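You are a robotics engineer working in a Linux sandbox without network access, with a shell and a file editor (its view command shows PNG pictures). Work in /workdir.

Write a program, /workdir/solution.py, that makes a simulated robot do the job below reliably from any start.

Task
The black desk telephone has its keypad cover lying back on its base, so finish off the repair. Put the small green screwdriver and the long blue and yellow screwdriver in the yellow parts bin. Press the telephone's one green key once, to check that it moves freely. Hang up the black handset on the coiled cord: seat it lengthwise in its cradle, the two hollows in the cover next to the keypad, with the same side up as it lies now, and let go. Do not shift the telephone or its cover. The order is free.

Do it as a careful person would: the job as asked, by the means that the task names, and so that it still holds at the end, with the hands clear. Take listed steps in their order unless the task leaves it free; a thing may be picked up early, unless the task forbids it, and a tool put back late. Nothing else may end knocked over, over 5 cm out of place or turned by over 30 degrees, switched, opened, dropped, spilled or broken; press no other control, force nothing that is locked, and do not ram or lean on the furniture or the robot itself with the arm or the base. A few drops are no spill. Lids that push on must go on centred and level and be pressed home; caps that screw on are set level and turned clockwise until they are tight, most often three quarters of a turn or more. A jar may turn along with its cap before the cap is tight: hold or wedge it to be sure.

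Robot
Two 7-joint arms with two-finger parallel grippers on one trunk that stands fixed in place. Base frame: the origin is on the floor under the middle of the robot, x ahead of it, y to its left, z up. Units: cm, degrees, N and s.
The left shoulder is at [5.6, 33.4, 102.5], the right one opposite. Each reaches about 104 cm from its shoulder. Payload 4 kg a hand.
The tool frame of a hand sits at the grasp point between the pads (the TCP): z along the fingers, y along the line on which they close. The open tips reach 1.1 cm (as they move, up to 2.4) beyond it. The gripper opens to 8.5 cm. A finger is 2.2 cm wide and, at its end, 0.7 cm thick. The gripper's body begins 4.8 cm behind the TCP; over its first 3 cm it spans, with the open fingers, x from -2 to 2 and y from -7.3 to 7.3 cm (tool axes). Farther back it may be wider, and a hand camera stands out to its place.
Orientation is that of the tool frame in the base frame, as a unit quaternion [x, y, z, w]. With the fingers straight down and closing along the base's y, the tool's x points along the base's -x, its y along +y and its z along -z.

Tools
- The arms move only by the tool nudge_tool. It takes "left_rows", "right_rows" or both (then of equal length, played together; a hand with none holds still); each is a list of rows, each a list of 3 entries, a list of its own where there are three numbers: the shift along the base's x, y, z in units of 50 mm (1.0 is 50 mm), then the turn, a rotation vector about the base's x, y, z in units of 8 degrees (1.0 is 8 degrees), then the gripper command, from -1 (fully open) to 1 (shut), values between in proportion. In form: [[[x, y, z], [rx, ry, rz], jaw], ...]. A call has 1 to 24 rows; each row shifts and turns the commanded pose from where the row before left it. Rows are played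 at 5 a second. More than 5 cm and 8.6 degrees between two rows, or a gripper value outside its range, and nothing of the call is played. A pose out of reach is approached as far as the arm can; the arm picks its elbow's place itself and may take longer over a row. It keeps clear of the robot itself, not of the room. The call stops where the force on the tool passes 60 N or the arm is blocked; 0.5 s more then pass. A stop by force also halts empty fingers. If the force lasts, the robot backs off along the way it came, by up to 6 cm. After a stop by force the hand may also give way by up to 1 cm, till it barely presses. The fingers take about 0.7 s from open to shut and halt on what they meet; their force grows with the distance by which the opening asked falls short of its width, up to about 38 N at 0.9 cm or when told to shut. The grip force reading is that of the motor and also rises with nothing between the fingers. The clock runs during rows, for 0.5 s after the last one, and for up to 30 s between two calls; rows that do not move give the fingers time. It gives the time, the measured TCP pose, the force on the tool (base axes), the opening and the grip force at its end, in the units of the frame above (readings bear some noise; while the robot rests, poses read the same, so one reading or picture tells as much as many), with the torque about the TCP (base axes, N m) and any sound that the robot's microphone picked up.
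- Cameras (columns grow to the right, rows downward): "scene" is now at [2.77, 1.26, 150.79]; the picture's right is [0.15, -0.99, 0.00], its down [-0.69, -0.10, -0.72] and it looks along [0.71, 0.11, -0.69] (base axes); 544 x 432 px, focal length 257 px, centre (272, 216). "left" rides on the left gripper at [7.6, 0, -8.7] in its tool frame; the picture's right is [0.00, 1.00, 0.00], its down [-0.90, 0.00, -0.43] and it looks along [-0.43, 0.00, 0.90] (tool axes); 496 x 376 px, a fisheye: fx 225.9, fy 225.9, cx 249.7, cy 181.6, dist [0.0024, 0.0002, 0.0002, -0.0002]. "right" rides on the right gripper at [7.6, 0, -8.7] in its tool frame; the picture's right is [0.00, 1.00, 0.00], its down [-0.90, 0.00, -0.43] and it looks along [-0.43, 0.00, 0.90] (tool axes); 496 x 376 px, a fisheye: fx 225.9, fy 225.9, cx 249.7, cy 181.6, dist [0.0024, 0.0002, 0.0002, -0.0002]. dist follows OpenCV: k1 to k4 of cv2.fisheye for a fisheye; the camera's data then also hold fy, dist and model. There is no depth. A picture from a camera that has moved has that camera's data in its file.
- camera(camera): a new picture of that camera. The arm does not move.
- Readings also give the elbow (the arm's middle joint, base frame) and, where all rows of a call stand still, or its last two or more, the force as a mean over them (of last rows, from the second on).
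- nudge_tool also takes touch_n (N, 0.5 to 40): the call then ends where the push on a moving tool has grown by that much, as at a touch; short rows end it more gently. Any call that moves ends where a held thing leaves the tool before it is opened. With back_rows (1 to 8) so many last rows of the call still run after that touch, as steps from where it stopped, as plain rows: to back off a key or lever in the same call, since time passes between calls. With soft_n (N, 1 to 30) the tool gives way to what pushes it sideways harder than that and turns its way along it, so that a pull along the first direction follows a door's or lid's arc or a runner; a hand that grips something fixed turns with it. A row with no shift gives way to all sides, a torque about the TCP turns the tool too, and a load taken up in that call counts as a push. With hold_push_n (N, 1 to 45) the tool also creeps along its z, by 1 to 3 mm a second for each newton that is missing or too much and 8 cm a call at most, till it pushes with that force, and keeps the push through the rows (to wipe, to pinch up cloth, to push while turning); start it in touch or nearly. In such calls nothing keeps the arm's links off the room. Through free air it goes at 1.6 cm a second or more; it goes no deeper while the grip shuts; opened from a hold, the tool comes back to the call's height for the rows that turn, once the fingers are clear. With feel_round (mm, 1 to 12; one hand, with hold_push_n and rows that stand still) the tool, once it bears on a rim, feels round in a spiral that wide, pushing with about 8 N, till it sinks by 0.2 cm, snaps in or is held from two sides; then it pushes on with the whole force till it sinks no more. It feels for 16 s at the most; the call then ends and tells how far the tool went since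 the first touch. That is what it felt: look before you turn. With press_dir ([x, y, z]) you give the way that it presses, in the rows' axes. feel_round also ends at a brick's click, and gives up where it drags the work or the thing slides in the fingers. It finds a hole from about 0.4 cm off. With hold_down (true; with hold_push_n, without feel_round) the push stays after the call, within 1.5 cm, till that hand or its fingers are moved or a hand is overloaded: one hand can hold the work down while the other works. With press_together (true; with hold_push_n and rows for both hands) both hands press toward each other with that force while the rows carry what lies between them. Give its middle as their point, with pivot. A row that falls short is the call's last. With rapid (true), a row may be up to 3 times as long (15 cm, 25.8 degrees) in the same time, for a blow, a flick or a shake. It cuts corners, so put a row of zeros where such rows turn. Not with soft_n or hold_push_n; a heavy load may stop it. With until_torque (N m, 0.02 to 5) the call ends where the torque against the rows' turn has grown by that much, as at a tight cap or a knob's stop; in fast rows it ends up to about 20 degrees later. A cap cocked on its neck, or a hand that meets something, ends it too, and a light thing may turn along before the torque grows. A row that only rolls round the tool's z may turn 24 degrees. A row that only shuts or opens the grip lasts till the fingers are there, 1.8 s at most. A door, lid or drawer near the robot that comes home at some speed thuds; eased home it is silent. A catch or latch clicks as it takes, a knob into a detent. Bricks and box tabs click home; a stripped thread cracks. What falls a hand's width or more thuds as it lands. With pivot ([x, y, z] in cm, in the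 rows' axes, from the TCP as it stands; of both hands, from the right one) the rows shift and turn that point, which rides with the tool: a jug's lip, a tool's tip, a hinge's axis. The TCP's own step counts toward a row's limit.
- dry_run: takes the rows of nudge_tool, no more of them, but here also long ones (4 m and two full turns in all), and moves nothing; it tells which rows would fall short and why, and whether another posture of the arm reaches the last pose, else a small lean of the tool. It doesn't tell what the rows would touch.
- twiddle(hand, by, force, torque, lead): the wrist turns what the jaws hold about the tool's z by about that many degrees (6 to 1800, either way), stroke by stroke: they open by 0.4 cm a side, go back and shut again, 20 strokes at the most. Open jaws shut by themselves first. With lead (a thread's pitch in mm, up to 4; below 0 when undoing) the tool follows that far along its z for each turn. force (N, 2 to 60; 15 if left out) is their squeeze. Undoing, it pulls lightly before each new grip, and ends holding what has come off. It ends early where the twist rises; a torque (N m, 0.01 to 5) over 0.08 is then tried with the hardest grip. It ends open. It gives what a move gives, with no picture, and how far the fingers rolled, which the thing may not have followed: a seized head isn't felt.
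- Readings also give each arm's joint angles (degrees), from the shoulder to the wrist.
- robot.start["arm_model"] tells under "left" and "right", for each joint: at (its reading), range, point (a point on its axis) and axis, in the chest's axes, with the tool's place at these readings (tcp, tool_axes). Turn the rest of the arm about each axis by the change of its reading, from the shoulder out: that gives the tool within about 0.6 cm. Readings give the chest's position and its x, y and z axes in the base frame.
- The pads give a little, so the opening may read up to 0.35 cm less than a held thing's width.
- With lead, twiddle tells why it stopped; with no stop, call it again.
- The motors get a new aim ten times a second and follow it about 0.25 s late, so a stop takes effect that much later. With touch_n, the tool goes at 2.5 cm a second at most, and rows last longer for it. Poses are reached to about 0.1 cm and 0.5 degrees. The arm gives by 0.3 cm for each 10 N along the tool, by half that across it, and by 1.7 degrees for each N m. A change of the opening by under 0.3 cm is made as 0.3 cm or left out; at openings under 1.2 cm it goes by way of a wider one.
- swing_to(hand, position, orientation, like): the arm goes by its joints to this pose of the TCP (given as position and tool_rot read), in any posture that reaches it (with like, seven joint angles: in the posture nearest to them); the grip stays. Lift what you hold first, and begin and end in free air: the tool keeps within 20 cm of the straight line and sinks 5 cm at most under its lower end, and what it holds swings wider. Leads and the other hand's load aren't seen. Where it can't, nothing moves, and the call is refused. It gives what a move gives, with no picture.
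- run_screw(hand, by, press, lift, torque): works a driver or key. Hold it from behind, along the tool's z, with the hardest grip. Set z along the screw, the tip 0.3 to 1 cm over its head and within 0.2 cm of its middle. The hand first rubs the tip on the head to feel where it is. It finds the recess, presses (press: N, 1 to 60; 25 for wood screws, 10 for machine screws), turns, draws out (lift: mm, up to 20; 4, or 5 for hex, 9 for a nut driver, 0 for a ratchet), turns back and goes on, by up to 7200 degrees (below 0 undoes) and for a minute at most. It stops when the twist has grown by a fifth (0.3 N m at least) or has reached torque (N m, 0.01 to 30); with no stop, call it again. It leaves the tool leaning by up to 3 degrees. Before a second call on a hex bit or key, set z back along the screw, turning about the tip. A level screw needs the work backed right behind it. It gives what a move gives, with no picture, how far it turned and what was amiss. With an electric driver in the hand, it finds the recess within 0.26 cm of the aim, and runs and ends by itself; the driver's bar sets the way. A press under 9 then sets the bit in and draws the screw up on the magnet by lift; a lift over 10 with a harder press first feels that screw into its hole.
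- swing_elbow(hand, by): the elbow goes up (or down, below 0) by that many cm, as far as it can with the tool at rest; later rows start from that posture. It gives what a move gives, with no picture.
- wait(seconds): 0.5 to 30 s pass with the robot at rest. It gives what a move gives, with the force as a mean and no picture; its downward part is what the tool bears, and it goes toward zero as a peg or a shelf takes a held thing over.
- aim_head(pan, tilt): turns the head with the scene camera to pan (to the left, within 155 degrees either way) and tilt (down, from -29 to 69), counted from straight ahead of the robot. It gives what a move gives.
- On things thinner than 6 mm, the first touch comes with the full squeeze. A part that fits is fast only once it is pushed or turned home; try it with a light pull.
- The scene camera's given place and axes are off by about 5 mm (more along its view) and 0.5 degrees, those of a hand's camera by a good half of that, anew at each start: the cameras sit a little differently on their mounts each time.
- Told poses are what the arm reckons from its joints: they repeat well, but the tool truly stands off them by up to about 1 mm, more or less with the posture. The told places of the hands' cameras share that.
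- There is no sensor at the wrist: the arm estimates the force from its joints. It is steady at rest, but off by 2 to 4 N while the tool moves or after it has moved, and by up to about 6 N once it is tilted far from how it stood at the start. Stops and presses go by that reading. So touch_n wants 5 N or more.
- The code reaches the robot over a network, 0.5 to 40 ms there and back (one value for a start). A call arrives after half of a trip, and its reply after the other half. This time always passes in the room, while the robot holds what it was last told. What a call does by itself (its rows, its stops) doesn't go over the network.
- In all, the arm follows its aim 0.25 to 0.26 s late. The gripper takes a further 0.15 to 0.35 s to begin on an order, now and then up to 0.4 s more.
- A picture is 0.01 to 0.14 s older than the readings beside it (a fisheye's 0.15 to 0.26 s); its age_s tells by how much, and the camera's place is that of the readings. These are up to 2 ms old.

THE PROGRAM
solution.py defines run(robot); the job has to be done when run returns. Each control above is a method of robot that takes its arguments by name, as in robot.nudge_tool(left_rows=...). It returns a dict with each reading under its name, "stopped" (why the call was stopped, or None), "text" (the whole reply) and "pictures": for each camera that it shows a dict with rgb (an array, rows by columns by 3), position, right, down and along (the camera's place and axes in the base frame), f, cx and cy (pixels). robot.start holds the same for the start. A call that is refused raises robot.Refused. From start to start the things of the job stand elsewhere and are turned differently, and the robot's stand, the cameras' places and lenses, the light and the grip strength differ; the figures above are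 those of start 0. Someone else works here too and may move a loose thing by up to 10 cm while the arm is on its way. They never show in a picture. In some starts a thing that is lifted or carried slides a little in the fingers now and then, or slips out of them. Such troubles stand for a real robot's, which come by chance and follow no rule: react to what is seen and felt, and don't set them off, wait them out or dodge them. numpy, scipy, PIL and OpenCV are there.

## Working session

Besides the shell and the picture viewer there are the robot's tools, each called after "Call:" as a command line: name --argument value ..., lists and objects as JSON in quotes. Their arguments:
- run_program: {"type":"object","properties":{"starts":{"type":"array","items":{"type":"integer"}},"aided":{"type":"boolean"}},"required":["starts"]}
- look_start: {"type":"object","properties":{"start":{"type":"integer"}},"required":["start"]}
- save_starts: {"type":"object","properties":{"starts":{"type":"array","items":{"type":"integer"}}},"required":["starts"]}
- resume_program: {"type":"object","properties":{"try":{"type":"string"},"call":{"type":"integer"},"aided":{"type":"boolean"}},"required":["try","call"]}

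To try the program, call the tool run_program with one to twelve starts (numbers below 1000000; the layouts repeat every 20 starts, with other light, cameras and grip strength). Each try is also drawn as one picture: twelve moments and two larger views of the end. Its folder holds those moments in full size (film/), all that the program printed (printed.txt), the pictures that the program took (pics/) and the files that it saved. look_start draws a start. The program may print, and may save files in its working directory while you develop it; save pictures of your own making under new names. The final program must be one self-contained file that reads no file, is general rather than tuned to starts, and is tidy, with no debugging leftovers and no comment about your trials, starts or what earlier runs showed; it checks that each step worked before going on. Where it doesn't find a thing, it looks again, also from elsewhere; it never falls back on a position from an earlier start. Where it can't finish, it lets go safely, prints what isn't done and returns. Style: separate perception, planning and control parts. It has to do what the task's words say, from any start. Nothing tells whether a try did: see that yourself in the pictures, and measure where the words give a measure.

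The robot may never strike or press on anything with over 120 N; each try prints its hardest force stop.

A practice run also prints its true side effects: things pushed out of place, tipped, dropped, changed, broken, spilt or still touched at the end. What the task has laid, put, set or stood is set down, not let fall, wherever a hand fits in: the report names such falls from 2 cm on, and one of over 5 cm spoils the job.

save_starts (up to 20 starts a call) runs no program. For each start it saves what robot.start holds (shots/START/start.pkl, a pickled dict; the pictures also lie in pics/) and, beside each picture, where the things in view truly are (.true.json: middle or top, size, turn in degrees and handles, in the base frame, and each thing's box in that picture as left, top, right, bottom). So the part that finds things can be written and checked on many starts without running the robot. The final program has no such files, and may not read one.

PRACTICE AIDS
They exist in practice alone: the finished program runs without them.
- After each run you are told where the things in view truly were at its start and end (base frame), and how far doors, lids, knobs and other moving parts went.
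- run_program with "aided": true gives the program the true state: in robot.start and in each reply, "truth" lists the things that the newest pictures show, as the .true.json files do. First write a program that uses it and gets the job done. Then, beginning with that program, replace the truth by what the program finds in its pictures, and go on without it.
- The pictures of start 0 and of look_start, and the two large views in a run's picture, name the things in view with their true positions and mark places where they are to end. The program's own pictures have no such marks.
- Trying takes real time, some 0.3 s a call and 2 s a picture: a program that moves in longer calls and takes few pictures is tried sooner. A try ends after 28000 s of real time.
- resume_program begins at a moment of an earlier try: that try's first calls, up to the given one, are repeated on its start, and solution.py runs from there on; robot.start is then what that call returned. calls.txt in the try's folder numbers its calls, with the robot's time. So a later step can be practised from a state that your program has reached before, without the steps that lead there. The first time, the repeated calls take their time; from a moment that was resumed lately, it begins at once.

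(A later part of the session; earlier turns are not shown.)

View /workdir/view/a.png

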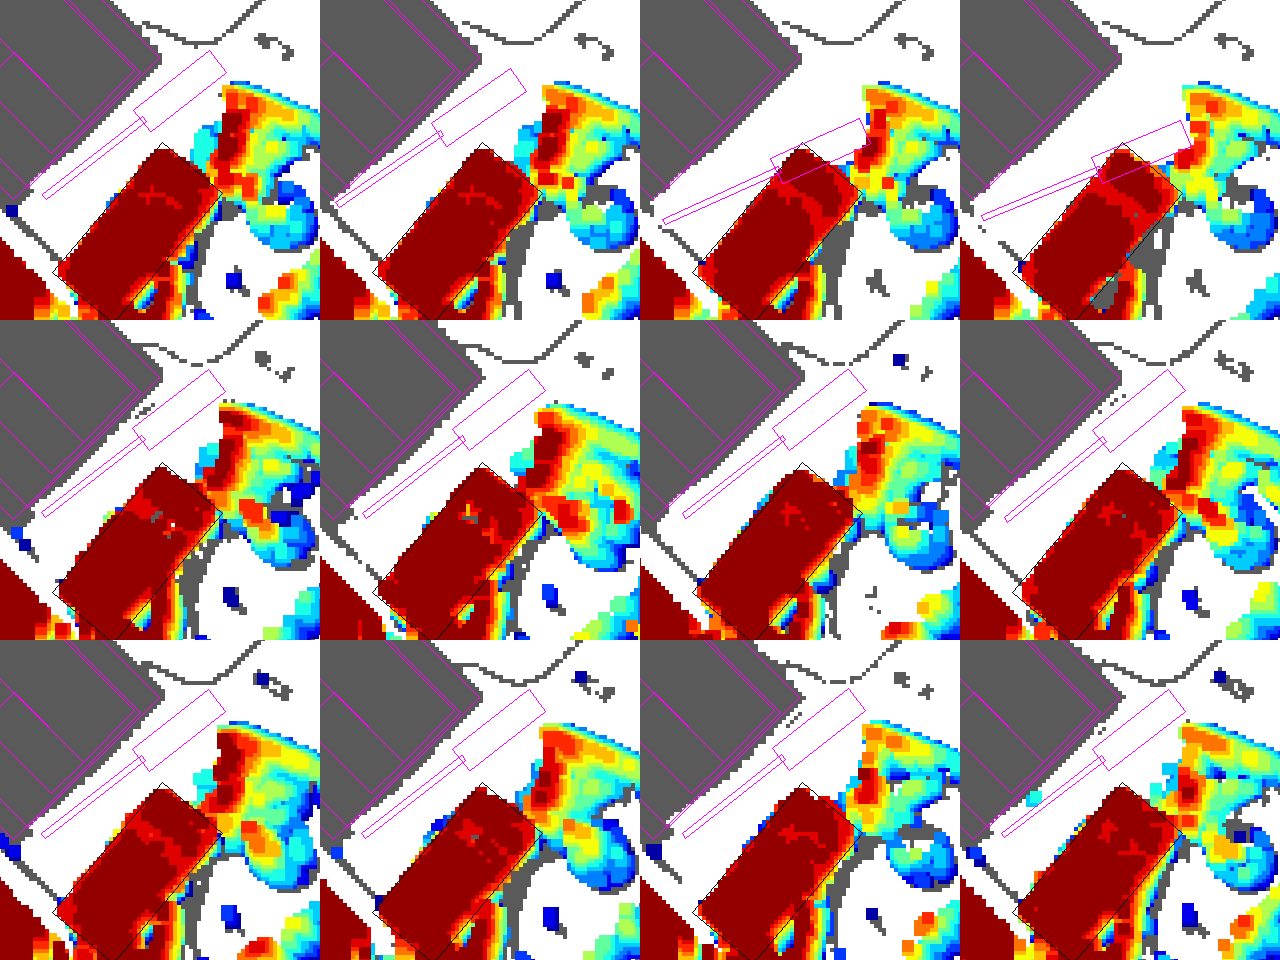

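```bash
cd /workdir && wc -l src/*.py && cat src/a_geometry.py src/b_shapes.py
```

```text
  101 src/a_geometry.py
  201 src/b_shapes.py
  580 src/c_perception.py
  405 src/d_planning.py
  162 src/e_control.py
  405 src/f_job.py
 1854 total
"""Finish the telephone repair: press the green key, stow both screwdrivers, hang up the handset.

The parts, in order: geometry, shapes, perception, planning, control and the job itself.
Lengths are in cm, angles in degrees, and a pose is a 4 x 4 matrix in the robot's base frame.
"""
import contextlib
import copy
import itertools
from dataclasses import dataclass
from functools import lru_cache

import cv2
import numpy as np
from numpy.linalg import inv, norm
from scipy import ndimage
from scipy.optimize import least_squares
from scipy.spatial import Delaunay
from scipy.spatial.transform import Rotation

# ======================================================================================
# Geometry
# ======================================================================================


def shift(x=0.0, y=0.0, z=0.0):
    """The pose of a translation; arrays give a stack of poses."""
    offset = np.stack(np.broadcast_arrays(x, y, z), -1)
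    pose = np.tile(np.eye(4), offset.shape[:-1] + (1, 1))
    pose[..., :3, 3] = offset
    return pose


def turn(axis, degrees):
    """The pose of a rotation about "x", "y" or "z"; an array gives a stack of poses."""
    i, j = {"x": (1, 2), "y": (2, 0), "z": (0, 1)}[axis]
    angle = np.radians(degrees)
    pose = np.tile(np.eye(4), np.shape(angle) + (1, 1))
    pose[..., i, i] = pose[..., j, j] = np.cos(angle)
    pose[..., j, i], pose[..., i, j] = np.sin(angle), -np.sin(angle)
    return pose


def rigid(position, rotation):
    pose = shift(*position)
    pose[:3, :3] = rotation.as_matrix()
    return pose


def twist(values):
    """The pose of three shifts and a rotation vector."""
    return rigid(values[:3], Rotation.from_rotvec(values[3:], degrees=True))


def origin(pose):
    return pose[..., :3, 3]


def rotation_of(pose):
    return Rotation.from_matrix(pose[..., :3, :3])


def heading(pose):
    return np.degrees(np.arctan2(pose[..., 1, 0], pose[..., 0, 0]))


def mapped(pose, points):
    """Rows of points, taken from the frame of each pose to the frame around it."""
    return np.asarray(points, float) @ np.swapaxes(pose[..., :3, :3], -1, -2) + pose[..., None, :3, 3]


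def apart(a, b):
    """The distance and the angle between two poses."""
    return norm(origin(a) - origin(b)), np.degrees(rotation_of(inv(a) @ b).magnitude())


def within(a, b, distance, angle):
    return bool(np.less(apart(a, b), (distance, angle)).all())


def wrapped(degrees):
    return (degrees + 180.0) % 360.0 - 180.0


def combinations(*choices):
    """Every combination of the choices, as one flat array for each."""
    return [grid.ravel() for grid in np.meshgrid(*choices, indexing="ij")]


def along_line(corners, step=1.0):
    """Points at most a step apart on the line through the corners."""
    corners = np.asarray(corners, float)
    pieces = [np.linspace(a, b, int(norm(b - a) / step) + 1, endpoint=False)
              for a, b in zip(corners, corners[1:])]
    return np.vstack(pieces + [corners[-1:]])


def tool_pose(position, yaw, lean=0.0, roll=0.0):
    """Fingers down, the camera's side toward yaw, the tips swung toward that side by lean."""
    return shift(*position) @ turn("z", yaw) @ turn("x", roll) @ turn("y", -lean) @ turn("x", 180.0)


# ======================================================================================
# Shapes: what the hand and the things look like, each in its own frame
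# ======================================================================================

TABLE = 75.0
WIDE_OPEN = 8.5
CAMERA_MOUNT = shift(7.6, 0.0, -8.7) @ turn("y", -25.5) @ turn("z", 90.0)


def finger_reach(opening):
    """How far the tips stand beyond the TCP."""
    return np.sqrt(5.75 ** 2 - (opening / 2 - 0.57) ** 2) - 3.3


def finger_outline(opening):
    """Corners (half thickness, y, z) along a finger's outside, from its pad to the palm."""
    pad, tip = opening / 2, finger_reach(opening)
    swing = np.radians(40.06) - np.arcsin((pad - 0.57) / 5.75)
    knuckle_y = 3.81 + 3.15 * np.cos(swing) + 0.41 * np.sin(swing)
    knuckle_z = -8.35 + 3.15 * np.sin(swing) - 0.41 * np.cos(swing)
    return np.array([(1.1, pad, tip), (1.1, pad + 0.75, tip), (1.1, pad + 0.8, tip - 2.6),
                     (1.5, pad + 3.15, tip - 4.7), (1.5, knuckle_y, knuckle_z + 0.4),
                     (1.5, knuckle_y, knuckle_z - 0.5), (1.5, 3.75, -9.3)])


def mirrored(points, sides=(1, -1)):
    return np.vstack([np.asarray(points) * (x, y, 1) for y in sides for x in (1, -1)])


@lru_cache(maxsize=None)
def hand_points(opening):
    """Points on the edges of the fingers, palm, wrist and cameras."""
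    ring = np.radians(np.arange(0, 91, 30))
    rings = [np.c_[radius * np.cos(ring), radius * np.sin(ring), np.full(len(ring), z)]
             for radius, z in ((3.75, -9.5), (3.75, -12.0), (4.7, -14.0), (4.7, -17.0), (4.7, -21.0))]
    boxes = [(6.6, 1.5, -9.6), (9.2, 1.5, -8.3), (10.2, 1.5, -10.4), (5.0, 1.5, -10.5),
             (-5.4, 2.0, -8.1), (-5.4, 2.0, -12.2), (-2.8, 2.0, -8.1), (7.5, 4.5, -14.0), (7.5, 4.5, -17.0)]
    return np.vstack([mirrored(along_line(finger_outline(opening), 1.2)), mirrored(np.vstack(rings)),
                      boxes, np.multiply(boxes, (1, -1, 1))])


def hand_pieces(opening):
    """The corners of convex pieces that cover what a hand's camera sees of its own hand."""
    outline = finger_outline(opening)
    _, pad, tip = outline[0]
    finger = (np.vstack([outline[:3], (1.1, pad, tip - 3.9)]),
              np.vstack([outline[2:], (1.95, pad + 0.1, tip - 4.1), (1.95, 0.7, -8.3)]))
    palm = mirrored([(2.0, 3.0, -5.7), (3.75, 3.75, -9.3)])
    return [mirrored(piece, (side,)) for piece in finger for side in (1, -1)] + [palm]


def corners_of(box):
    """The corners of a box, which is given by its lowest and its highest one."""
    return np.array(list(itertools.product(*np.transpose(box))))


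def pieces_of(solid, pose):
    return [mapped(pose, corners_of(box)) for box in solid.boxes]


def middle_of(solid, pose):
    return origin(pose @ solid.middle)


@dataclass(eq=False)
class Shape:
    """A loose thing as a union of balls (x, y, z, radius), long in x.

    grips gives the places on that axis where it may be taken, the best first, and its width there.
    """
    name: str
    colour: str
    body: np.ndarray
    width: float
    grips: dict
    rest_height: float
    droop: float

    @property
    def middle(self):
        return shift(self.body[:, 0].mean())

    @property
    def parts(self):
        return [self.body]

    @property
    def boxes(self):
        return [((part[:, :3] - part[:, 3:]).min(0), (part[:, :3] + part[:, 3:]).max(0)) for part in self.parts]

    @property
    def edges(self):
        """Points on the long edges of the boxes around it."""
        return np.vstack([along_line(ends, 2.0) for box in self.boxes for ends in zip(*np.split(corners_of(box), 2))])

    def lying(self, x, y, yaw, floor=TABLE):
        return shift(x, y, floor + self.rest_height) @ turn("z", yaw) @ turn("y", self.droop)

    def gaps(self, pose, eye, rays):
        """By how much each ray from the eye misses what has the thing's colour; negative where it hits."""
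        centres = mapped(pose, self.body[:, :3]) - eye
        return (np.sqrt(np.maximum((centres ** 2).sum(1) - (rays @ centres.T) ** 2, 0)) - self.body[:, 3]).min(1)


@dataclass(eq=False)
class Screwdriver(Shape):
    """The body is the handle, whose cap and inlays have the trim colour; x runs toward the tip."""
    trim: str
    cap_edge: float
    shaft: np.ndarray

    @property
    def parts(self):
        return [self.body, self.shaft]

    @property
    def rod(self):
        """A few of its balls, from end to end."""
        return np.vstack([self.body[::4], self.shaft[::-5]])

    def gaps(self, pose, eye, rays):
        start, ways = mapped(inv(pose), [eye])[0], rays @ pose[:3, :3]
        across = norm(ways[:, 1:], axis=1)
        nearest = -(ways[:, 1:] @ start[1:]) / across
        depth = np.sqrt(np.maximum(self.body[0, 3] ** 2 + nearest ** 2 - start[1:] @ start[1:], 0))
        into_cap = (self.cap_edge - start[0]) * across - (nearest - depth) * ways[:, 0]
        return np.maximum(super().gaps(pose, eye, rays), into_cap)


def turned_profile(*profile):
    """Balls that fill a round part, from pairs (x, radius)."""
    x, radius = along_line(profile, 0.35).T
    return np.c_[x, 0 * x, 0 * x, radius]


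def rounded_bar(radius, *sections):
    """Balls that fill a bar with rounded edges, from sections (x, half width, top, bottom)."""
    return np.array([(x, y, z, radius) for x, half, top, bottom in along_line(sections, 0.8)
                     for y in np.linspace(radius - half, half - radius, 5)
                     for z in np.linspace(top - radius, bottom + radius, 1 + int(top - bottom > 2.2 * radius))])


BLUE = Screwdriver("blue screwdriver", "blue",
                   turned_profile((-9.6, 1.38), (-8.0, 1.34), (-5.5, 1.18), (-3.6, 0.96), (-2.54, 1.12)),
                   width=2.7, grips={-5.7: 2.7, -3.6: 2.2, -6.5: 2.75, -7.3: 2.8, 2.5: 0.6, 5.0: 0.6, 7.5: 0.6},
                   rest_height=0.9, droop=3.0, trim="yellow", cap_edge=-9.95,
                   shaft=turned_profile((-1.4, 0.3), (10.7, 0.3)))
GREEN = Screwdriver("green screwdriver", "green",
                    turned_profile((-5.25, 0.77), (-0.4, 0.77), (0.7, 0.5), (1.36, 0.53)),
                    width=1.55, grips=dict.fromkeys((-2.2, -1.2, -3.2, -4.2), 1.55), rest_height=0.63, droop=3.0,
                    trim="dark", cap_edge=-5.2, shaft=turned_profile((1.8, 0.15), (5.8, 0.15)))

# The handset's frame is in the middle of its bar; x runs toward the earpiece.
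HANDSET = Shape("handset", "dark",
                rounded_bar(0.95, (-8.67, 2.03, -0.45, -2.57), (-7.45, 2.22, -0.05, -3.0), (-5.3, 2.24, 0.1, -2.8),
                            (-3.55, 2.13, 0.55, -1.35), (0.0, 2.1, 1.0, -0.9), (3.15, 2.18, 0.72, -1.4),
                            (5.0, 2.32, 0.36, -3.0), (7.75, 2.42, -0.23, -3.0), (8.62, 2.14, -0.42, -2.56)),
                width=4.4, grips={0.0: 4.4}, rest_height=3.0, droop=0.0)


class Bin:
    """The bin's frame is on the table under its middle; y runs from its low front to its back."""
    name, colour, middle = "parts bin", "yellow", np.eye(4)
    HEIGHT, FRONT_HEIGHT, FLOOR = 12.5, 6.5, 0.3
    INNER_X, INNER_Y, LEDGE_Y = 6.95, 11.1, 10.2
    body = mirrored([(7.15, 11.3, 0.0), (7.5, 11.65, HEIGHT)])
    boxes = [((-7.5, -11.75, 0.0), (7.5, 11.75, HEIGHT))]
    # The walls as a hand inside meets them: the sides, the back with its ledge, the front and its two posts.
    walls = [((-30.0, -12.0, 0.0), (-7.1, 30.0, HEIGHT)), ((7.1, -12.0, 0.0), (30.0, 30.0, HEIGHT)),
             ((-30.0, LEDGE_Y, 0.0), (30.0, 30.0, HEIGHT)), ((-30.0, -30.0, 0.0), (30.0, -INNER_Y, FRONT_HEIGHT)),
             ((-30.0, -30.0, 0.0), (-5.0, -INNER_Y, HEIGHT)), ((5.0, -30.0, 0.0), (30.0, -INNER_Y, HEIGHT))]

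    def encloses(self, point):
        return abs(point[0]) < self.INNER_X + 0.2 and abs(point[1]) < self.INNER_Y + 0.2

    def gaps(self, pose, eye, rays):
        corners = mapped(pose, self.body) - eye
        normals = np.array([np.cross(a, b) for a, b in itertools.permutations(corners, 2)])
        normals /= norm(normals, axis=1, keepdims=True)
        outward = normals[(normals @ corners.T < 1e-6).all(1)]
        return (rays @ outward.T).max(1) * norm(corners, axis=1).mean()


class Phone:
    """The telephone's frame is on the table under its cover's middle; y runs from the keys to the display."""
    name, middle = "telephone", np.eye(4)
    KEY_PLANE = shift(z=3.97) @ turn("x", 5.0)
    KEY_TRAVEL = 0.3
    # Each key's x, y, width and length in that plane; the green one comes first.
    KEYS = np.array([(6.31, -6.6, 1.93, 1.06)]
                    + [(x, y, 1.75, 1.27) for x in (-0.66, 1.57, 3.8) for y in (-6.7, -4.87, -3.03, -1.19)]
                    + [(6.31, y, 1.5, 0.82) for y in (-4.92, -3.59, -2.27, -0.94)])
    GREEN_KEY = KEY_PLANE @ shift(*KEYS[0, :2])
    KEYPAD = KEY_PLANE @ shift(3.0, -3.8)
    # The pose of the handset in the cradle's two hollows.
    CRADLE = shift(-5.3, -1.15, 2.8) @ turn("x", 5.0) @ turn("z", 90.0) @ shift(z=HANDSET.rest_height)
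    boxes = [((-8.75, -8.9, 0.0), (8.75, 9.1, 3.7)), ((-8.2, 1.5, 0.0), (8.2, 8.8, 4.5)),
             ((-1.6, -3.0, 0.0), (8.2, 1.5, 4.1)), ((-8.8, -7.0, 0.0), (9.0, 11.4, 3.4))]


BIN, PHONE = Bin(), Phone()
```

```bash
cd /workdir && cat src/c_perception.py
```

```text
# ======================================================================================
# Perception: from pictures to the poses of things
# ======================================================================================

WORK_AREA = (62.0, 8.0, 60.0)  # x, y and radius of what the arms can reach on the table

# How far a thing may shift along and turn about each of its axes in a fit.
ON_TABLE = (3.0, 3.0, 0.0, 0.0, 0.0, 20.0)
UNTURNED = (3.0, 3.0, 0.0, 0.0, 0.0, 0.0)
IN_FINGERS = (1.5, 0.15, 0.0, 0.0, 0.0, 2.0)


def morphed(mask, operation, radius):
    disc = cv2.getStructuringElement(cv2.MORPH_ELLIPSE, (2 * radius + 1, 2 * radius + 1))
    return cv2.morphologyEx(mask.astype(np.uint8), operation, disc) > 0


def convex_patches(mask):
    """Each patch of a mask, filled out to its convex hull."""
    filled = np.zeros(mask.shape, np.uint8)
    for contour in cv2.findContours(mask.astype(np.uint8), cv2.RETR_EXTERNAL, cv2.CHAIN_APPROX_SIMPLE)[0]:
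        cv2.fillConvexPoly(filled, cv2.convexHull(contour), 1)
    return filled > 0


def plane_grid(frame, half, cell):
    """A square of points in a frame's xy plane; rows follow y and columns x."""
    steps = np.arange(-round(half / cell), round(half / cell) + 1) * cell
    x, y = np.meshgrid(steps, steps)
    return origin(frame) + x[..., None] * frame[:3, 0] + y[..., None] * frame[:3, 1]


class View:
    """A picture with its camera; blocked marks the pixels that are not to be used."""

    def __init__(self, picture, mount_error=np.eye(4)):
        axes = np.transpose([picture[name] for name in ("right", "down", "along")])
        self.told = rigid(picture["position"], Rotation.from_matrix(axes))
        self.pose = self.told @ mount_error
        self.focal = np.array([picture["f"], picture.get("fy", picture["f"])])
        self.centre = np.array([picture["cx"], picture["cy"]])
        self.fisheye = np.r_[1.0, picture["dist"]] if picture.get("model") == "fisheye" else None
        rgb = cv2.GaussianBlur(np.asarray(picture["rgb"], np.float32), (0, 0), 0.6)
        self.rgb = rgb / self.white(rgb)
        self.pixels = np.stack(np.indices(rgb.shape[:2])[::-1], -1)
        self.blocked = np.zeros(rgb.shape[:2], bool)
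        self.area = WORK_AREA
        if self.fisheye is not None:
            self.blocked = norm(self.pixels - self.centre, axis=-1) > rgb.shape[1] / 2 - 8
            self.area = (*(self.eye + 15.0 * self.pose[:3, 2])[:2], 32.0)

    @property
    def eye(self):
        return origin(self.pose)

    @staticmethod
    def white(rgb):
        """The colour of the white table, as the mean of the brighter among the nearly grey pixels."""
        level = rgb.max(-1)
        grey = (rgb.min(-1) > 0.78 * level) & (level > 90)
        if grey.mean() < 0.02:
            return np.percentile(level, 98)
        low, high = np.percentile(level[grey], (50, 85))
        return rgb[grey & (level >= low) & (level <= high)].mean(0)

    def project(self, points, pose=None):
        pose = self.pose if pose is None else pose
        local = (points - origin(pose)) @ pose[:3, :3]
        if self.fisheye is None:
            return self.centre + self.focal * local[..., :2] / np.maximum(local[..., 2:], 1e-3)
        radius = norm(local[..., :2], axis=-1, keepdims=True) + 1e-9
        angle = np.arctan2(radius, local[..., 2:])
        return self.centre + self.focal * local[..., :2] * angle * np.polyval(self.fisheye[::-1], angle ** 2) / radius

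    def rays(self, pixels):
        flat = (pixels - self.centre) / self.focal
        radius = norm(flat, axis=-1, keepdims=True) + 1e-9
        angle = np.arctan(radius) if self.fisheye is None else radius / np.polyval(self.fisheye[::-1], radius ** 2)
        return np.concatenate([flat / radius * np.sin(angle), np.cos(angle)], -1) @ self.pose[:3, :3].T

    def pixel_size(self, solid, pose):
        return norm(middle_of(solid, pose) - self.eye) / self.focal[0]

    def sample(self, image, points):
        """The image's values where a row or a grid of points shows; 0 beyond its border."""
        pixels = np.float32(self.project(points)).reshape(-1, points.shape[-2], 2)
        return cv2.remap(np.float32(image), pixels, None, cv2.INTER_LINEAR).reshape(points.shape[:-1] + image.shape[2:])

    def shown(self, points):
        return self.sample(~self.blocked, points) > 0.99

    def shows(self, solid, pose, share=1.0):
        return self.shown(mapped(pose, solid.body[:, :3])).mean() >= share

    def covered(self, pieces):
        """The pixels behind convex pieces, each given by its corners."""
        mask = np.zeros(self.blocked.shape, np.uint8)
        for corners in pieces:
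            edges = np.vstack([np.linspace(a, b, 7) for a, b in itertools.combinations(corners, 2)])
            edges = edges[(edges - self.eye) @ self.pose[:3, 2] > 0]
            if len(edges):
                cv2.fillConvexPoly(mask, cv2.convexHull(np.int32(self.project(edges).clip(-1e4, 1e4))), 1)
        return morphed(mask, cv2.MORPH_DILATE, 4)

    def remounted(self, mount_error):
        view = copy.copy(self)
        view.pose = self.told @ mount_error
        return view

    def without(self, pieces):
        view = copy.copy(self)
        view.blocked = self.blocked | self.covered(pieces)
        return view

    def mask(self, colour):
        red, green, blue = np.moveaxis(self.rgb, -1, 0)
        level, spread = self.rgb.mean(-1), np.ptp(self.rgb, axis=-1)
        if colour == "yellow":
            mask = (green - blue > np.maximum(0.22 * red, 1.3 * (red - green)) + 0.015) & (green < 1.08 * red)
        elif colour == "blue":
            mask = blue - np.maximum(red, green) > np.maximum(np.maximum(0.2 * blue, 0.06), 1.6 * (green - red))
        elif colour == "green":
            mask = green - np.maximum(red, blue) > np.maximum(0.17 * green, 0.045)
        elif colour == "white":
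            surroundings = ndimage.grey_closing(level, 7)
            mask = (level > np.maximum(0.4, 0.85 * surroundings)) & (spread < 0.28 * level)
        else:
            mask = (level < 0.4) & (spread < 0.15)
        return mask & ~self.blocked


def matches(view, image, template, cell, height, area, yaws, count):
    """The places (x, y, yaw, score) where an image, seen from above, is most like a template."""
    flat = view.sample(image, plane_grid(shift(*area[:2], height), area[2], cell))
    middle, found = len(flat) // 2, []
    floor_of_contrast = np.float32(np.indices(flat.shape).sum(0) % 2 * 0.1)
    for yaw in yaws:
        turned = cv2.warpAffine(flat, cv2.getRotationMatrix2D((middle, middle), float(yaw), 1.0), flat.shape)
        scores = cv2.matchTemplate(turned + floor_of_contrast, template, cv2.TM_CCOEFF_NORMED)
        for _ in range(count):
            _, score, _, corner = cv2.minMaxLoc(scores)
            cv2.circle(scores, corner, min(template.shape), -1.0, -1)
            local = (np.add(corner, np.array(template.shape[::-1]) // 2) - middle) * cell
            found.append((*(area[:2] + turn("z", yaw)[:2, :2] @ local), yaw, score))
    kept = []
    for place in sorted(found, key=lambda place: -place[3]):
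        if len(kept) < count and all(np.hypot(place[0] - x, place[1] - y) > 4 for x, y, *_ in kept):
            kept.append(place)
    return kept


# ---- loose things and the bin: by their outlines ----


def silhouette(view, solid, pose):
    """The pixels of the solid's colour, with the marks on it filled in and thin lines left out."""
    mask, pixel = view.mask(solid.colour), view.pixel_size(solid, pose)
    if solid is HANDSET:
        # Deep shadows are dark too, but not as dark as the handset.
        level = view.rgb.mean(-1)
        mask &= level < np.median(view.sample(level, mapped(pose, solid.body[:, :3]))) + 0.185
        return morphed(morphed(mask, cv2.MORPH_OPEN, int(0.6 / pixel) + 1), cv2.MORPH_CLOSE, 2)
    if isinstance(solid, Screwdriver):
        mask |= convex_patches(morphed(mask, cv2.MORPH_CLOSE, 2)) & view.mask(solid.trim)
    return ndimage.binary_fill_holes(morphed(mask, cv2.MORPH_CLOSE, int(0.4 / pixel) + 1))


def close_by(view, solid, pose, pixels, margin):
    """Which pixels look at most a margin past the ball around the solid."""
    points = mapped(pose, solid.body[:, :3])
    middle = points.mean(0)
    return norm(np.cross(view.rays(pixels), middle - view.eye), axis=-1) < norm(points - middle, axis=1).max() + margin


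def edge_rays(view, solid, pose, margin):
    """The rays just inside, just outside and right on the edge of a solid's colour, near the solid."""
    mask = silhouette(view, solid, pose)
    usable = ~morphed(view.blocked, cv2.MORPH_DILATE, 2)
    inner, outer = [], []
    for step in ((0, 1), (0, -1), (1, 0), (-1, 0)):
        edge = view.pixels[mask & usable & ~ndimage.shift(mask, step, order=0, mode="nearest")]
        inner.append(edge)
        outer.append(edge - step[::-1])
    inner, outer = np.vstack(inner), np.vstack(outer)
    near = np.flatnonzero(close_by(view, solid, pose, inner, margin))
    inner, outer = (pixels[near[::len(near) // 800 + 1]] for pixels in (inner, outer))
    return view.rays(inner), view.rays(outer), view.rays((inner + outer) / 2)


def fit_outline(view, solid, pose, freedom, reach=1.5):
    """Moves a solid till its outline lies on the edge of its colour, which is looked for within reach."""
    inner, outer, between = edge_rays(view, solid, pose, 2.0 + 2 * reach)
    free, pixel = np.flatnonzero(freedom), view.pixel_size(solid, pose)

    def posed(values):
        motion = np.zeros(6)
        motion[free] = values[:-1] * np.take(freedom, free)
        return pose @ solid.middle @ twist(motion) @ inv(solid.middle)

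    # The last value is by how much the colour spreads beyond the true outline.
    values = np.zeros(len(free) + 1)
    for band in np.geomspace(reach, max(0.2, 2 * pixel), 4):
        inside, outside = (solid.gaps(posed(values), view.eye, rays) for rays in (inner, outer))
        rays = between[(np.abs(inside) < band) & (outside > inside)]
        if len(rays) < 12:
            break

        def errors(values, rays=rays, scale=band / 3):
            gaps = (solid.gaps(posed(values), view.eye, rays) - 0.3 * pixel * values[-1]) / scale
            return np.r_[np.sign(gaps) * np.sqrt(np.log1p(gaps ** 2)), values]

        values = least_squares(errors, values, diff_step=1e-3, max_nfev=15, xtol=1e-3).x
    return posed(values)


def agreement(view, solid, pose, least_shown=0.3):
    """How well a solid fills a patch of its colour and no more, from 0 to 1; 0 if too little of it shows."""
    stride = 1 if view.fisheye is None else 2
    pixels = view.pixels[::stride, ::stride].reshape(-1, 2)
    column, row = pixels[close_by(view, solid, pose, pixels, 2.5)].T
    gaps, pixel = solid.gaps(pose, view.eye, view.rays(np.c_[column, row])), view.pixel_size(solid, pose)
    shown, coloured = ~view.blocked[row, column], silhouette(view, solid, pose)[row, column]
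    inside, around = gaps < -0.5 * pixel, shown & (gaps > 0.1 + pixel) & (gaps < 0.6 + 2 * pixel)
    in_frame = view.sample(np.ones(view.blocked.shape), mapped(pose, solid.body[:, :3])).mean()
    if (inside & shown).sum() < 12 or in_frame * shown[inside].mean() < least_shown:
        return 0.0
    return max(coloured[inside & shown].mean() - coloured[around].sum() / max(around.sum(), 1), 0.0)


def ground_around(view, shape, pose):
    """The share of a thing's surroundings that has the colour of the table or the bin."""
    beside = shape.width / 2 + np.array((0.8, 1.4, 2.0))
    points = mapped(pose, np.stack(combinations(shape.body[::4, 0], np.r_[beside, -beside], -shape.rest_height), -1))
    return view.sample(view.mask("white") | view.mask("yellow"), points).sum() / (view.shown(points).sum() + 1)


def end_evidence(view, shape, pose):
    """How much speaks for a thing lying this way round: a screwdriver's cap, the handset's cord."""
    if shape is HANDSET:
        level = view.rgb.mean(-1)
        thin_lines = (1 - level / (ndimage.grey_closing(level, 5) + 0.01)) * ~silhouette(view, shape, pose)
        radius, angle = np.meshgrid(np.arange(1.2, 3.1, 0.2), np.radians(np.arange(110, 251, 4)))
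        arcs = mapped(pose, np.stack([radius * np.cos(angle) - 9.3, radius * np.sin(angle), 0 * radius - 2.0], -1))
        return min(4 * np.median(view.sample(thin_lines * ~view.blocked, arcs).max(0)), 1.0)
    x, y = np.meshgrid(shape.cap_edge - np.arange(0.3, 1.2, 0.2), np.linspace(-0.3, 0.3, 5))
    cap = mapped(pose, np.stack([x, y, 0 * x + 0.7 * shape.body[0, 3]], -1))
    return view.sample(view.mask(shape.trim), cap).mean(0).max()


def unevenness(view, shape, pose):
    """How much the edge of a thing's colour strays from its outline."""
    gaps = shape.gaps(pose, view.eye, edge_rays(view, shape, pose, 2.0)[2])
    gaps = np.r_[gaps[np.abs(gaps) < 0.5], 0.0]
    return np.abs(gaps - np.median(gaps)).mean()


def refit_lying(view, shape, pose):
    """A lying thing's pose, fitted from a guess, and how well it agrees with the picture."""
    pose = fit_outline(view, shape, pose, ON_TABLE if view.shows(shape, pose, 0.75) else UNTURNED)
    pose = shape.lying(*origin(pose)[:2], heading(pose))
    return pose, agreement(view, shape, pose)


def likely_places(view, shape):
    """Rough poses, either way round, at which a picture shows something of a thing's colour and size."""
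    cell = shape.width / 9
    grid = plane_grid(shape.middle, np.ptp(shape.body[:, 0]) / 2 + shape.width / 2 + 1.0, cell)
    grid = grid[np.abs(grid[:, 0, 1]) < shape.width / 2 + 1.0]
    template = np.float32((norm(grid[..., None, :2] - shape.body[:, :2], axis=-1) < shape.body[:, 3]).any(-1))
    centre = shape.lying(*view.area[:2], 0.0)
    image = view.mask("dark") if shape is HANDSET else silhouette(view, shape, centre)
    places = matches(view, image, template, cell, origin(centre)[2], view.area, range(0, 180, 10), 3)
    places = [(shape.lying(x, y, yaw) @ inv(shape.middle), likeness) for x, y, yaw, likeness in places]
    return [(pose, likeness) for pose, likeness in places if likeness > 0.5 and view.shows(shape, pose, 0.75)]


def right_way_round(view, shape, pose, earlier, certainty):
    """A pose with its ends the likelier way round, its agreement, and the certainty of that choice.

    For a thing that has not moved, the certainty adds up from picture to picture.
    """
    about_turn = shape.middle @ turn("z", 180.0) @ inv(shape.middle)
    ways = [refit_lying(view, shape, guess) for guess in (pose, pose @ about_turn)]
    along, _, above = mapped(inv(pose), [view.eye])[0]
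    outline_weight = 30.0 * (view.shows(shape, pose) and abs(along) < 0.45 * above)
    this, other = (end_evidence(view, shape, way) - outline_weight * unevenness(view, shape, way) for way, _ in ways)
    lead = np.clip(this - other, -1.0, 1.0)
    if earlier is not None:
        unmoved = norm(middle_of(shape, pose) - middle_of(shape, earlier)) < 2.0
        lead += (certainty if unmoved else 0.3) * (pose[:3, 0] @ earlier[:3, 0])
< truncated lines 291-300 >
...len(poses), -1, 5)
    scores = np.sqrt(contrast.mean(-1)).mean(-1) ** 2
    return poses[scores.argmax()] if scores.max() > max(2 * np.median(scores), 6.0) else None


def detect_lying(view, shape, earlier, earlier_certainty):
    """The pose of a lying thing, or None, and the certainty of its ends; near the earlier pose, a part of it will do."""
    found = []
    for guess, likeness in likely_places(view, shape) + [(earlier, 0.85)] * (earlier is not None):
        pose, fit = refit_lying(view, shape, guess)
        if fit + likeness < 1.1 or ground_around(view, shape, pose) < 0.35:
            continue
        pose, fit, certainty = right_way_round(view, shape, pose, earlier, earlier_certainty)
        aligned = on_shaft(view, shape, pose) if isinstance(shape, Screwdriver) else None
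        ends = 0.35 * end_evidence(view, shape, pose) + 0.15 * (aligned is not None)
        expected = earlier is not None and norm(middle_of(shape, pose) - middle_of(shape, earlier)) < 12.0
        if fit + likeness + ends > 1.55 if expected else fit + likeness > 1.5 and view.shows(shape, pose):
            found.append((fit + 0.2 * likeness, pose if aligned is None else aligned, certainty))
    return max(found, key=lambda entry: entry[0], default=(0.0, None, earlier_certainty))[1:]


def fit_held(view, shape, pose, grip):
    """The pose of a thing that may have slid or pivoted about its grip, and how well that agrees with the picture.

    One camera tells a pivoting only roughly, so it has to explain the picture much better.
    """
    moves = [(slide, 0.0, pitch) for slide in (0.0, 2.5, -2.5) for pitch in (0, 15, -15, 30, -30, 50, -50)]
    coloured, found = view.rays(view.pixels[silhouette(view, shape, pose)][::5]), []
    for slide, rise, pitch in moves + [(0.0, -0.7, 0), (0.0, 0.7, 0)]:
        guess = pose @ shift(grip, 0.0, rise) @ turn("y", pitch) @ shift(slide - grip)
        fitted = fit_outline(view, shape, guess, IN_FINGERS)
        fit = agreement(view, shape, fitted) - 0.02 * abs(slide) - 0.07 * abs(rise) - 0.03 * np.sqrt(abs(pitch))
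        if fit > 0.8 and not found:
            return fitted, fit
        found.append((fitted, fit, (shape.gaps(fitted, view.eye, coloured) < 0).sum()))
    enough = 0.7 * max(covered * (fit > 0.4) for _, fit, covered in found)
    return max(((fitted, fit) for fitted, fit, covered in found if covered >= enough), key=lambda pair: pair[1])


def detect_bin(view, earlier=None):
    """The pose of the bin, or None; its front is the end with the label and the gap above it."""
    if earlier is not None:
        pose = fit_outline(view, BIN, earlier, ON_TABLE)
        unmoved = within(pose, earlier, 0.7, 3.0)
        if agreement(view, BIN, pose, 0.6 if unmoved else 0.3) > 0.8:
            return pose
        if unmoved and agreement(view, BIN, pose, 0.1) > 0.8:
            return earlier
    yellow = view.mask("yellow")
    labels, count = ndimage.label(morphed(yellow, cv2.MORPH_OPEN, 2))
    found = []
    for label in 1 + np.argsort(-np.bincount(labels.ravel(), minlength=count + 1)[1:])[:3]:
        ray = view.rays(view.pixels[labels == label].mean(0))
        x, y, _ = view.eye + ray * (TABLE + BIN.HEIGHT / 2 - view.eye[2]) / min(ray[2], -0.05)
        seen_area = (labels == label).sum() * view.pixel_size(BIN, shift(x, y, TABLE)) ** 2
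        if seen_area > 100 and np.hypot(x - view.area[0], y - view.area[1]) < view.area[2]:
            poses = [fit_outline(view, BIN, shift(x, y, TABLE) @ turn("z", yaw), ON_TABLE, 4.0)
                     for yaw in range(0, 180, 30)]
            found += [(agreement(view, BIN, pose), pose) for pose in poses]
    score, pose = max(found, key=lambda pair: pair[0], default=(0.0, None))
    if score < 0.7:
        return None
    ways = (pose, pose @ turn("z", 180.0))
    if earlier is not None:
        return min(ways, key=lambda way: apart(way, earlier)[1])
    front = np.stack(combinations(np.arange(-5, 5.1, 0.5), -11.6, np.arange(2, 11.6, 0.5)), -1)
    return max(ways, key=lambda way: view.sample(~yellow & ~view.blocked, mapped(way, front)).mean())


def showing_in_bin(view, shape, bin_pose):
    """Where a screwdriver's handle shows over the bin's floor, or None."""
    cell = 0.2
    grid = plane_grid(shift(z=BIN.FLOOR + shape.rest_height), BIN.INNER_Y, cell)
    points = mapped(bin_pose, grid[np.abs(grid[..., 0]) < BIN.INNER_X])
    points = points[view.sample(view.mask(shape.colour), points) > 0.5]
    return points.mean(0) if len(points) * cell ** 2 > shape.width else None


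# ---- the telephone: by its keys ----


def keypad_template(cell):
    """The brightness of the telephone's cover, seen from above."""
    x, y, _ = np.moveaxis(plane_grid(np.eye(4), round(8.4 / cell) * cell, cell / 3), -1, 0)
    picture = np.full(x.shape, 0.2, np.float32)
    patches = [(3.1, 1.85, 9.2, 3.3, 0.7), (3.1, 6.0, 9.2, 5.0, 0.4), (3.1, 5.6, 7.4, 3.0, 0.85),
               (-5.1, -3.0, 1.6, 1.0, 0.9)] + [(*key, 0.85) for key in PHONE.KEYS]
    for middle_x, middle_y, width, length, level in patches:
        picture[(np.abs(x - middle_x) < width / 2) & (np.abs(y - middle_y) < length / 2)] = level
    return cv2.blur(picture, (3, 3))[::3, ::3].copy()


def detect_phone(view):
    """The rough pose of the telephone, or None; from close by, its keys must show one by one."""
    level = np.where(view.blocked, 0.3, np.minimum(view.rgb.max(-1), 1.0))
    height = TABLE + origin(PHONE.KEYPAD)[2]
    x, y, yaw, _ = matches(view, level, keypad_template(0.4), 0.4, height, view.area, range(0, 360, 8), 1)[0]
    x, y, yaw, score = matches(view, level, keypad_template(0.2), 0.2, height, (x, y, 11.0), yaw + np.arange(-8, 9), 1)[0]
    pose = shift(x, y, TABLE) @ turn("z", yaw)
    return pose if score > 0.5 and (view.fisheye is None or key_pixels(view, pose)) else None


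def key_pixels(view, phone):
    """The pixel of each key's middle, by its number, for the keys that show whole; empty if they are few."""
    cell = 0.04
    grid = plane_grid(phone @ PHONE.KEYPAD, 5.6, cell)
    level, hidden = view.sample(view.rgb.max(-1), grid), ~view.shown(grid)
    low, high = np.percentile(level, (15, 92))
    bright = morphed(level > low + 0.42 * (high - low), cv2.MORPH_CLOSE, 2)
    labels, count = ndimage.label(morphed(ndimage.binary_fill_holes(bright), cv2.MORPH_OPEN, 2))
    found = {}
    for label in range(1, count + 1):
        key = convex_patches(labels == label)
        middle = grid[key].mean(0)
        offsets = norm(PHONE.KEYS[:, :2] - mapped(inv(phone @ PHONE.KEY_PLANE), [middle])[0, :2], axis=1)
        number = np.argmin(offsets)
        share = key.sum() * cell ** 2 / PHONE.KEYS[number, 2:].prod()
        if offsets[number] < 0.6 and 0.7 < share < 1.3 and not hidden[morphed(key, cv2.MORPH_DILATE, 3)].any():
            found[number] = view.project(middle)
    return found if len(found) >= 8 else {}


def fit_keypad(sightings, phone):
    """The telephone's pose, and how each hand's camera sits off its told place, from (side, view, key pixels)."""
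    sides = sorted({side for side, *_ in sightings})
    keys = mapped(PHONE.KEY_PLANE, PHONE.KEYS[:, :3] * (1, 1, 0))

    def unpack(values):
        mount_errors = {side: twist(row * (0.2, 0.2, 0.35, 0.3, 0.3, 0.3))
                        for side, row in zip(sides, values[3:].reshape(-1, 6))}
        return phone @ shift(*values[:2]) @ turn("z", 5 * values[2]), mount_errors

    def errors(values):
        pose, mount_errors = unpack(values)
        offsets = [view.project(mapped(pose, keys[list(pixels)]), view.told @ mount_errors[side]) - list(pixels.values())
                   for side, view, pixels in sightings]
        return np.r_[np.concatenate(offsets).ravel() / 0.7, values]

    return unpack(least_squares(errors, np.zeros(3 + 6 * len(sides)), loss="soft_l1").x)


def shows_hung_up(view, phone):
    """Whether the handset's mouth end stands out over the telephone's front, as it does from the cradle."""
    end = np.stack(combinations(np.arange(-8.8, -7.5, 0.2), np.arange(-1.2, 1.3, 0.2), -0.3), -1)
    cradle = phone @ PHONE.CRADLE
    return view.sample(view.mask("dark"), mapped(cradle, end)).mean() > 0.8 and bool(key_pixels(view, phone))


# ---- everything together ----


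class Clutter:
    """Whatever else stands on the table, as the cells of space that no picture has shown to be empty.

    A cell is empty if the bare table shows behind it, or if two pictures disagree on its colour.
    """
    CELL, HEIGHT, RANGE = 0.4, 5.5, 42.0

    def __init__(self):
        self.levels = TABLE + np.arange(self.CELL / 2, self.HEIGHT + 2.0, self.CELL)
        self.grid = np.stack([plane_grid(shift(*WORK_AREA[:2], z), WORK_AREA[2], self.CELL) for z in self.levels])
        self.darkest, self.brightest = np.ones(self.grid.shape, np.float32), np.zeros(self.grid.shape, np.float32)
        self.open = np.zeros(self.grid.shape[:3], bool)
        self.gaps, self.rooms = np.full(self.open.shape, self.HEIGHT), np.zeros(self.open.shape[1:])

    def index(self, points):
        """The level, row and column of each point."""
        return np.moveaxis((points - self.grid[0, 0, 0]) / self.CELL, -1, 0)[::-1]

    def carve(self, view):
        _, rows, columns = self.index(view.eye + [[-self.RANGE], [self.RANGE]]).astype(int).clip(0)
        window = np.s_[:, slice(*rows), slice(*columns)]
        table = morphed(view.mask("white"), cv2.MORPH_OPEN, 2)
        seen = view.sample(np.dstack([np.sqrt(view.rgb.clip(0, 1)), ~view.blocked, table]), self.grid[window])
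        colours, shown = seen[..., :3], seen[..., 3:4] > 0.99
        np.minimum(self.darkest[window], colours, out=self.darkest[window], where=shown)
        np.maximum(self.brightest[window], colours, out=self.brightest[window], where=shown)
        self.open[window] |= seen[..., 4] > 0.99

    def under(self, pieces):
        """The columns of cells that convex pieces stand in or next to."""
        mask = np.zeros(self.rooms.shape, np.uint8)
        for corners in pieces:
            cv2.fillConvexPoly(mask, cv2.convexHull(np.int32(np.rint(self.index(corners)[:0:-1].T))), 1)
        return morphed(mask, cv2.MORPH_DILATE, 1)

    def settle(self, fixed_pieces, loose_pieces):
        """Works out the distances anew, leaving out the known things; the room that a loose one takes is empty."""
        for corners in loose_pieces:
            self.open[self.levels < corners[:, 2].max() + self.CELL] |= self.under([corners])
        spread = (self.brightest - self.darkest).max(-1)
        taken = (spread >= 0) & (spread < 0.3) & ~self.open & ~self.under(fixed_pieces)
        taken[self.levels > TABLE + self.HEIGHT] = False
        standing = ndimage.binary_opening(np.logical_or.accumulate(taken[::-1])[::-1], np.ones((1, 3, 3)))
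        self.gaps = ndimage.distance_transform_edt(~standing, self.CELL)
        self.rooms = ndimage.distance_transform_edt(self.open[0], self.CELL)

    def gap(self, points):
        """How far each point is from the clutter."""
        return ndimage.map_coordinates(self.gaps, self.index(points), order=1, mode="nearest")

    def room(self, points):
        """How far the table is bare around each point."""
        return ndimage.map_coordinates(self.rooms, self.index(points)[1:], order=0, mode="nearest")


class Scene:
    """What is known of the bench: the poses of the things on it and the clutter between them."""

    def __init__(self):
        self.poses, self.certainties, self.sightings, self.footprints = {}, {}, [], []
        self.clutter = Clutter()

    def pieces(self, *solids):
        return [piece for solid in solids if solid in self.poses for piece in pieces_of(solid, self.poses[solid])]

    def over_table(self, points):
        """Which points lie between places where things were seen, and so surely within the table's edges."""
        return Delaunay(np.vstack(self.footprints)[:, :2]).find_simplex(points[..., :2]) >= 0

    def over_bin(self, point):
        return BIN in self.poses and BIN.encloses(mapped(inv(self.poses[BIN]), [point])[0])

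    def in_bin(self, shape):
        return shape in self.poses and self.over_bin(middle_of(shape, self.poses[shape]))

    def lay(self, shape, pose):
        """Notes that a thing lies below a pose, on the table or on the bin's floor."""
        floor = TABLE + BIN.FLOOR * self.over_bin(middle_of(shape, pose))
        self.poses[shape] = shape.lying(*origin(pose)[:2], heading(pose), floor)

    def locate(self, view, solid):
        """Looks for a thing in a picture and keeps its pose; returns whether it shows."""
        if isinstance(solid, Shape):
            view = view.without(self.pieces(PHONE)) if solid is HANDSET else view
            pose, self.certainties[solid] = detect_lying(view, solid, self.poses.get(solid), self.certainties.get(solid))
            if pose is not None:
                self.lay(solid, pose)
        elif (pose := detect_bin(view, self.poses.get(BIN)) if solid is BIN else detect_phone(view)) is not None:
            self.poses[solid] = pose
        if pose is not None:
            self.footprints += self.pieces(solid)
        return pose is not None

    def take_in(self, view, *left_out):
        """Updates the clutter and the things in a picture, unless they are known to be elsewhere."""
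        for solid in (BIN, HANDSET, BLUE, GREEN):
            in_view = solid is BIN or solid not in self.poses or view.shows(solid, self.poses[solid])
            if in_view and solid not in left_out:
                self.locate(view, solid)
        self.map_clutter(view)

    def map_clutter(self, *views):
        for view in views:
            self.clutter.carve(view.without(self.pieces(PHONE, BIN)))
        self.clutter.settle(self.pieces(PHONE, BIN), self.pieces(BLUE, GREEN, HANDSET))

    def measure_keypad(self, side, view):
        """Refines the telephone's pose by a hand's picture; returns the cameras' mount errors, or None."""
        phone = self.poses[PHONE]
        pixels = key_pixels(view, phone) if self.sightings else {}
        if not pixels:
            phone = detect_phone(view)
            if phone is None:
                return None
            pixels = key_pixels(view, phone)
            if apart(phone, self.poses[PHONE])[0] > 1.5:
                self.sightings.clear()
        self.sightings.append((side, view, pixels))
        self.poses[PHONE], mount_errors = fit_keypad(self.sightings, phone)
        return mount_errors

    def look_into_bin(self, view):
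        """Returns the screwdrivers that show in the bin, and notes them there."""
        inside = {shape: showing_in_bin(view, shape, self.poses[BIN]) for shape in (BLUE, GREEN)}
        for shape, handle in inside.items():
            if handle is not None and not self.in_bin(shape):
                self.lay(shape, shift(*handle) @ turn("z", heading(self.poses[BIN]) + 90.0) @ inv(shape.middle))
        return {shape for shape, handle in inside.items() if handle is not None}
```

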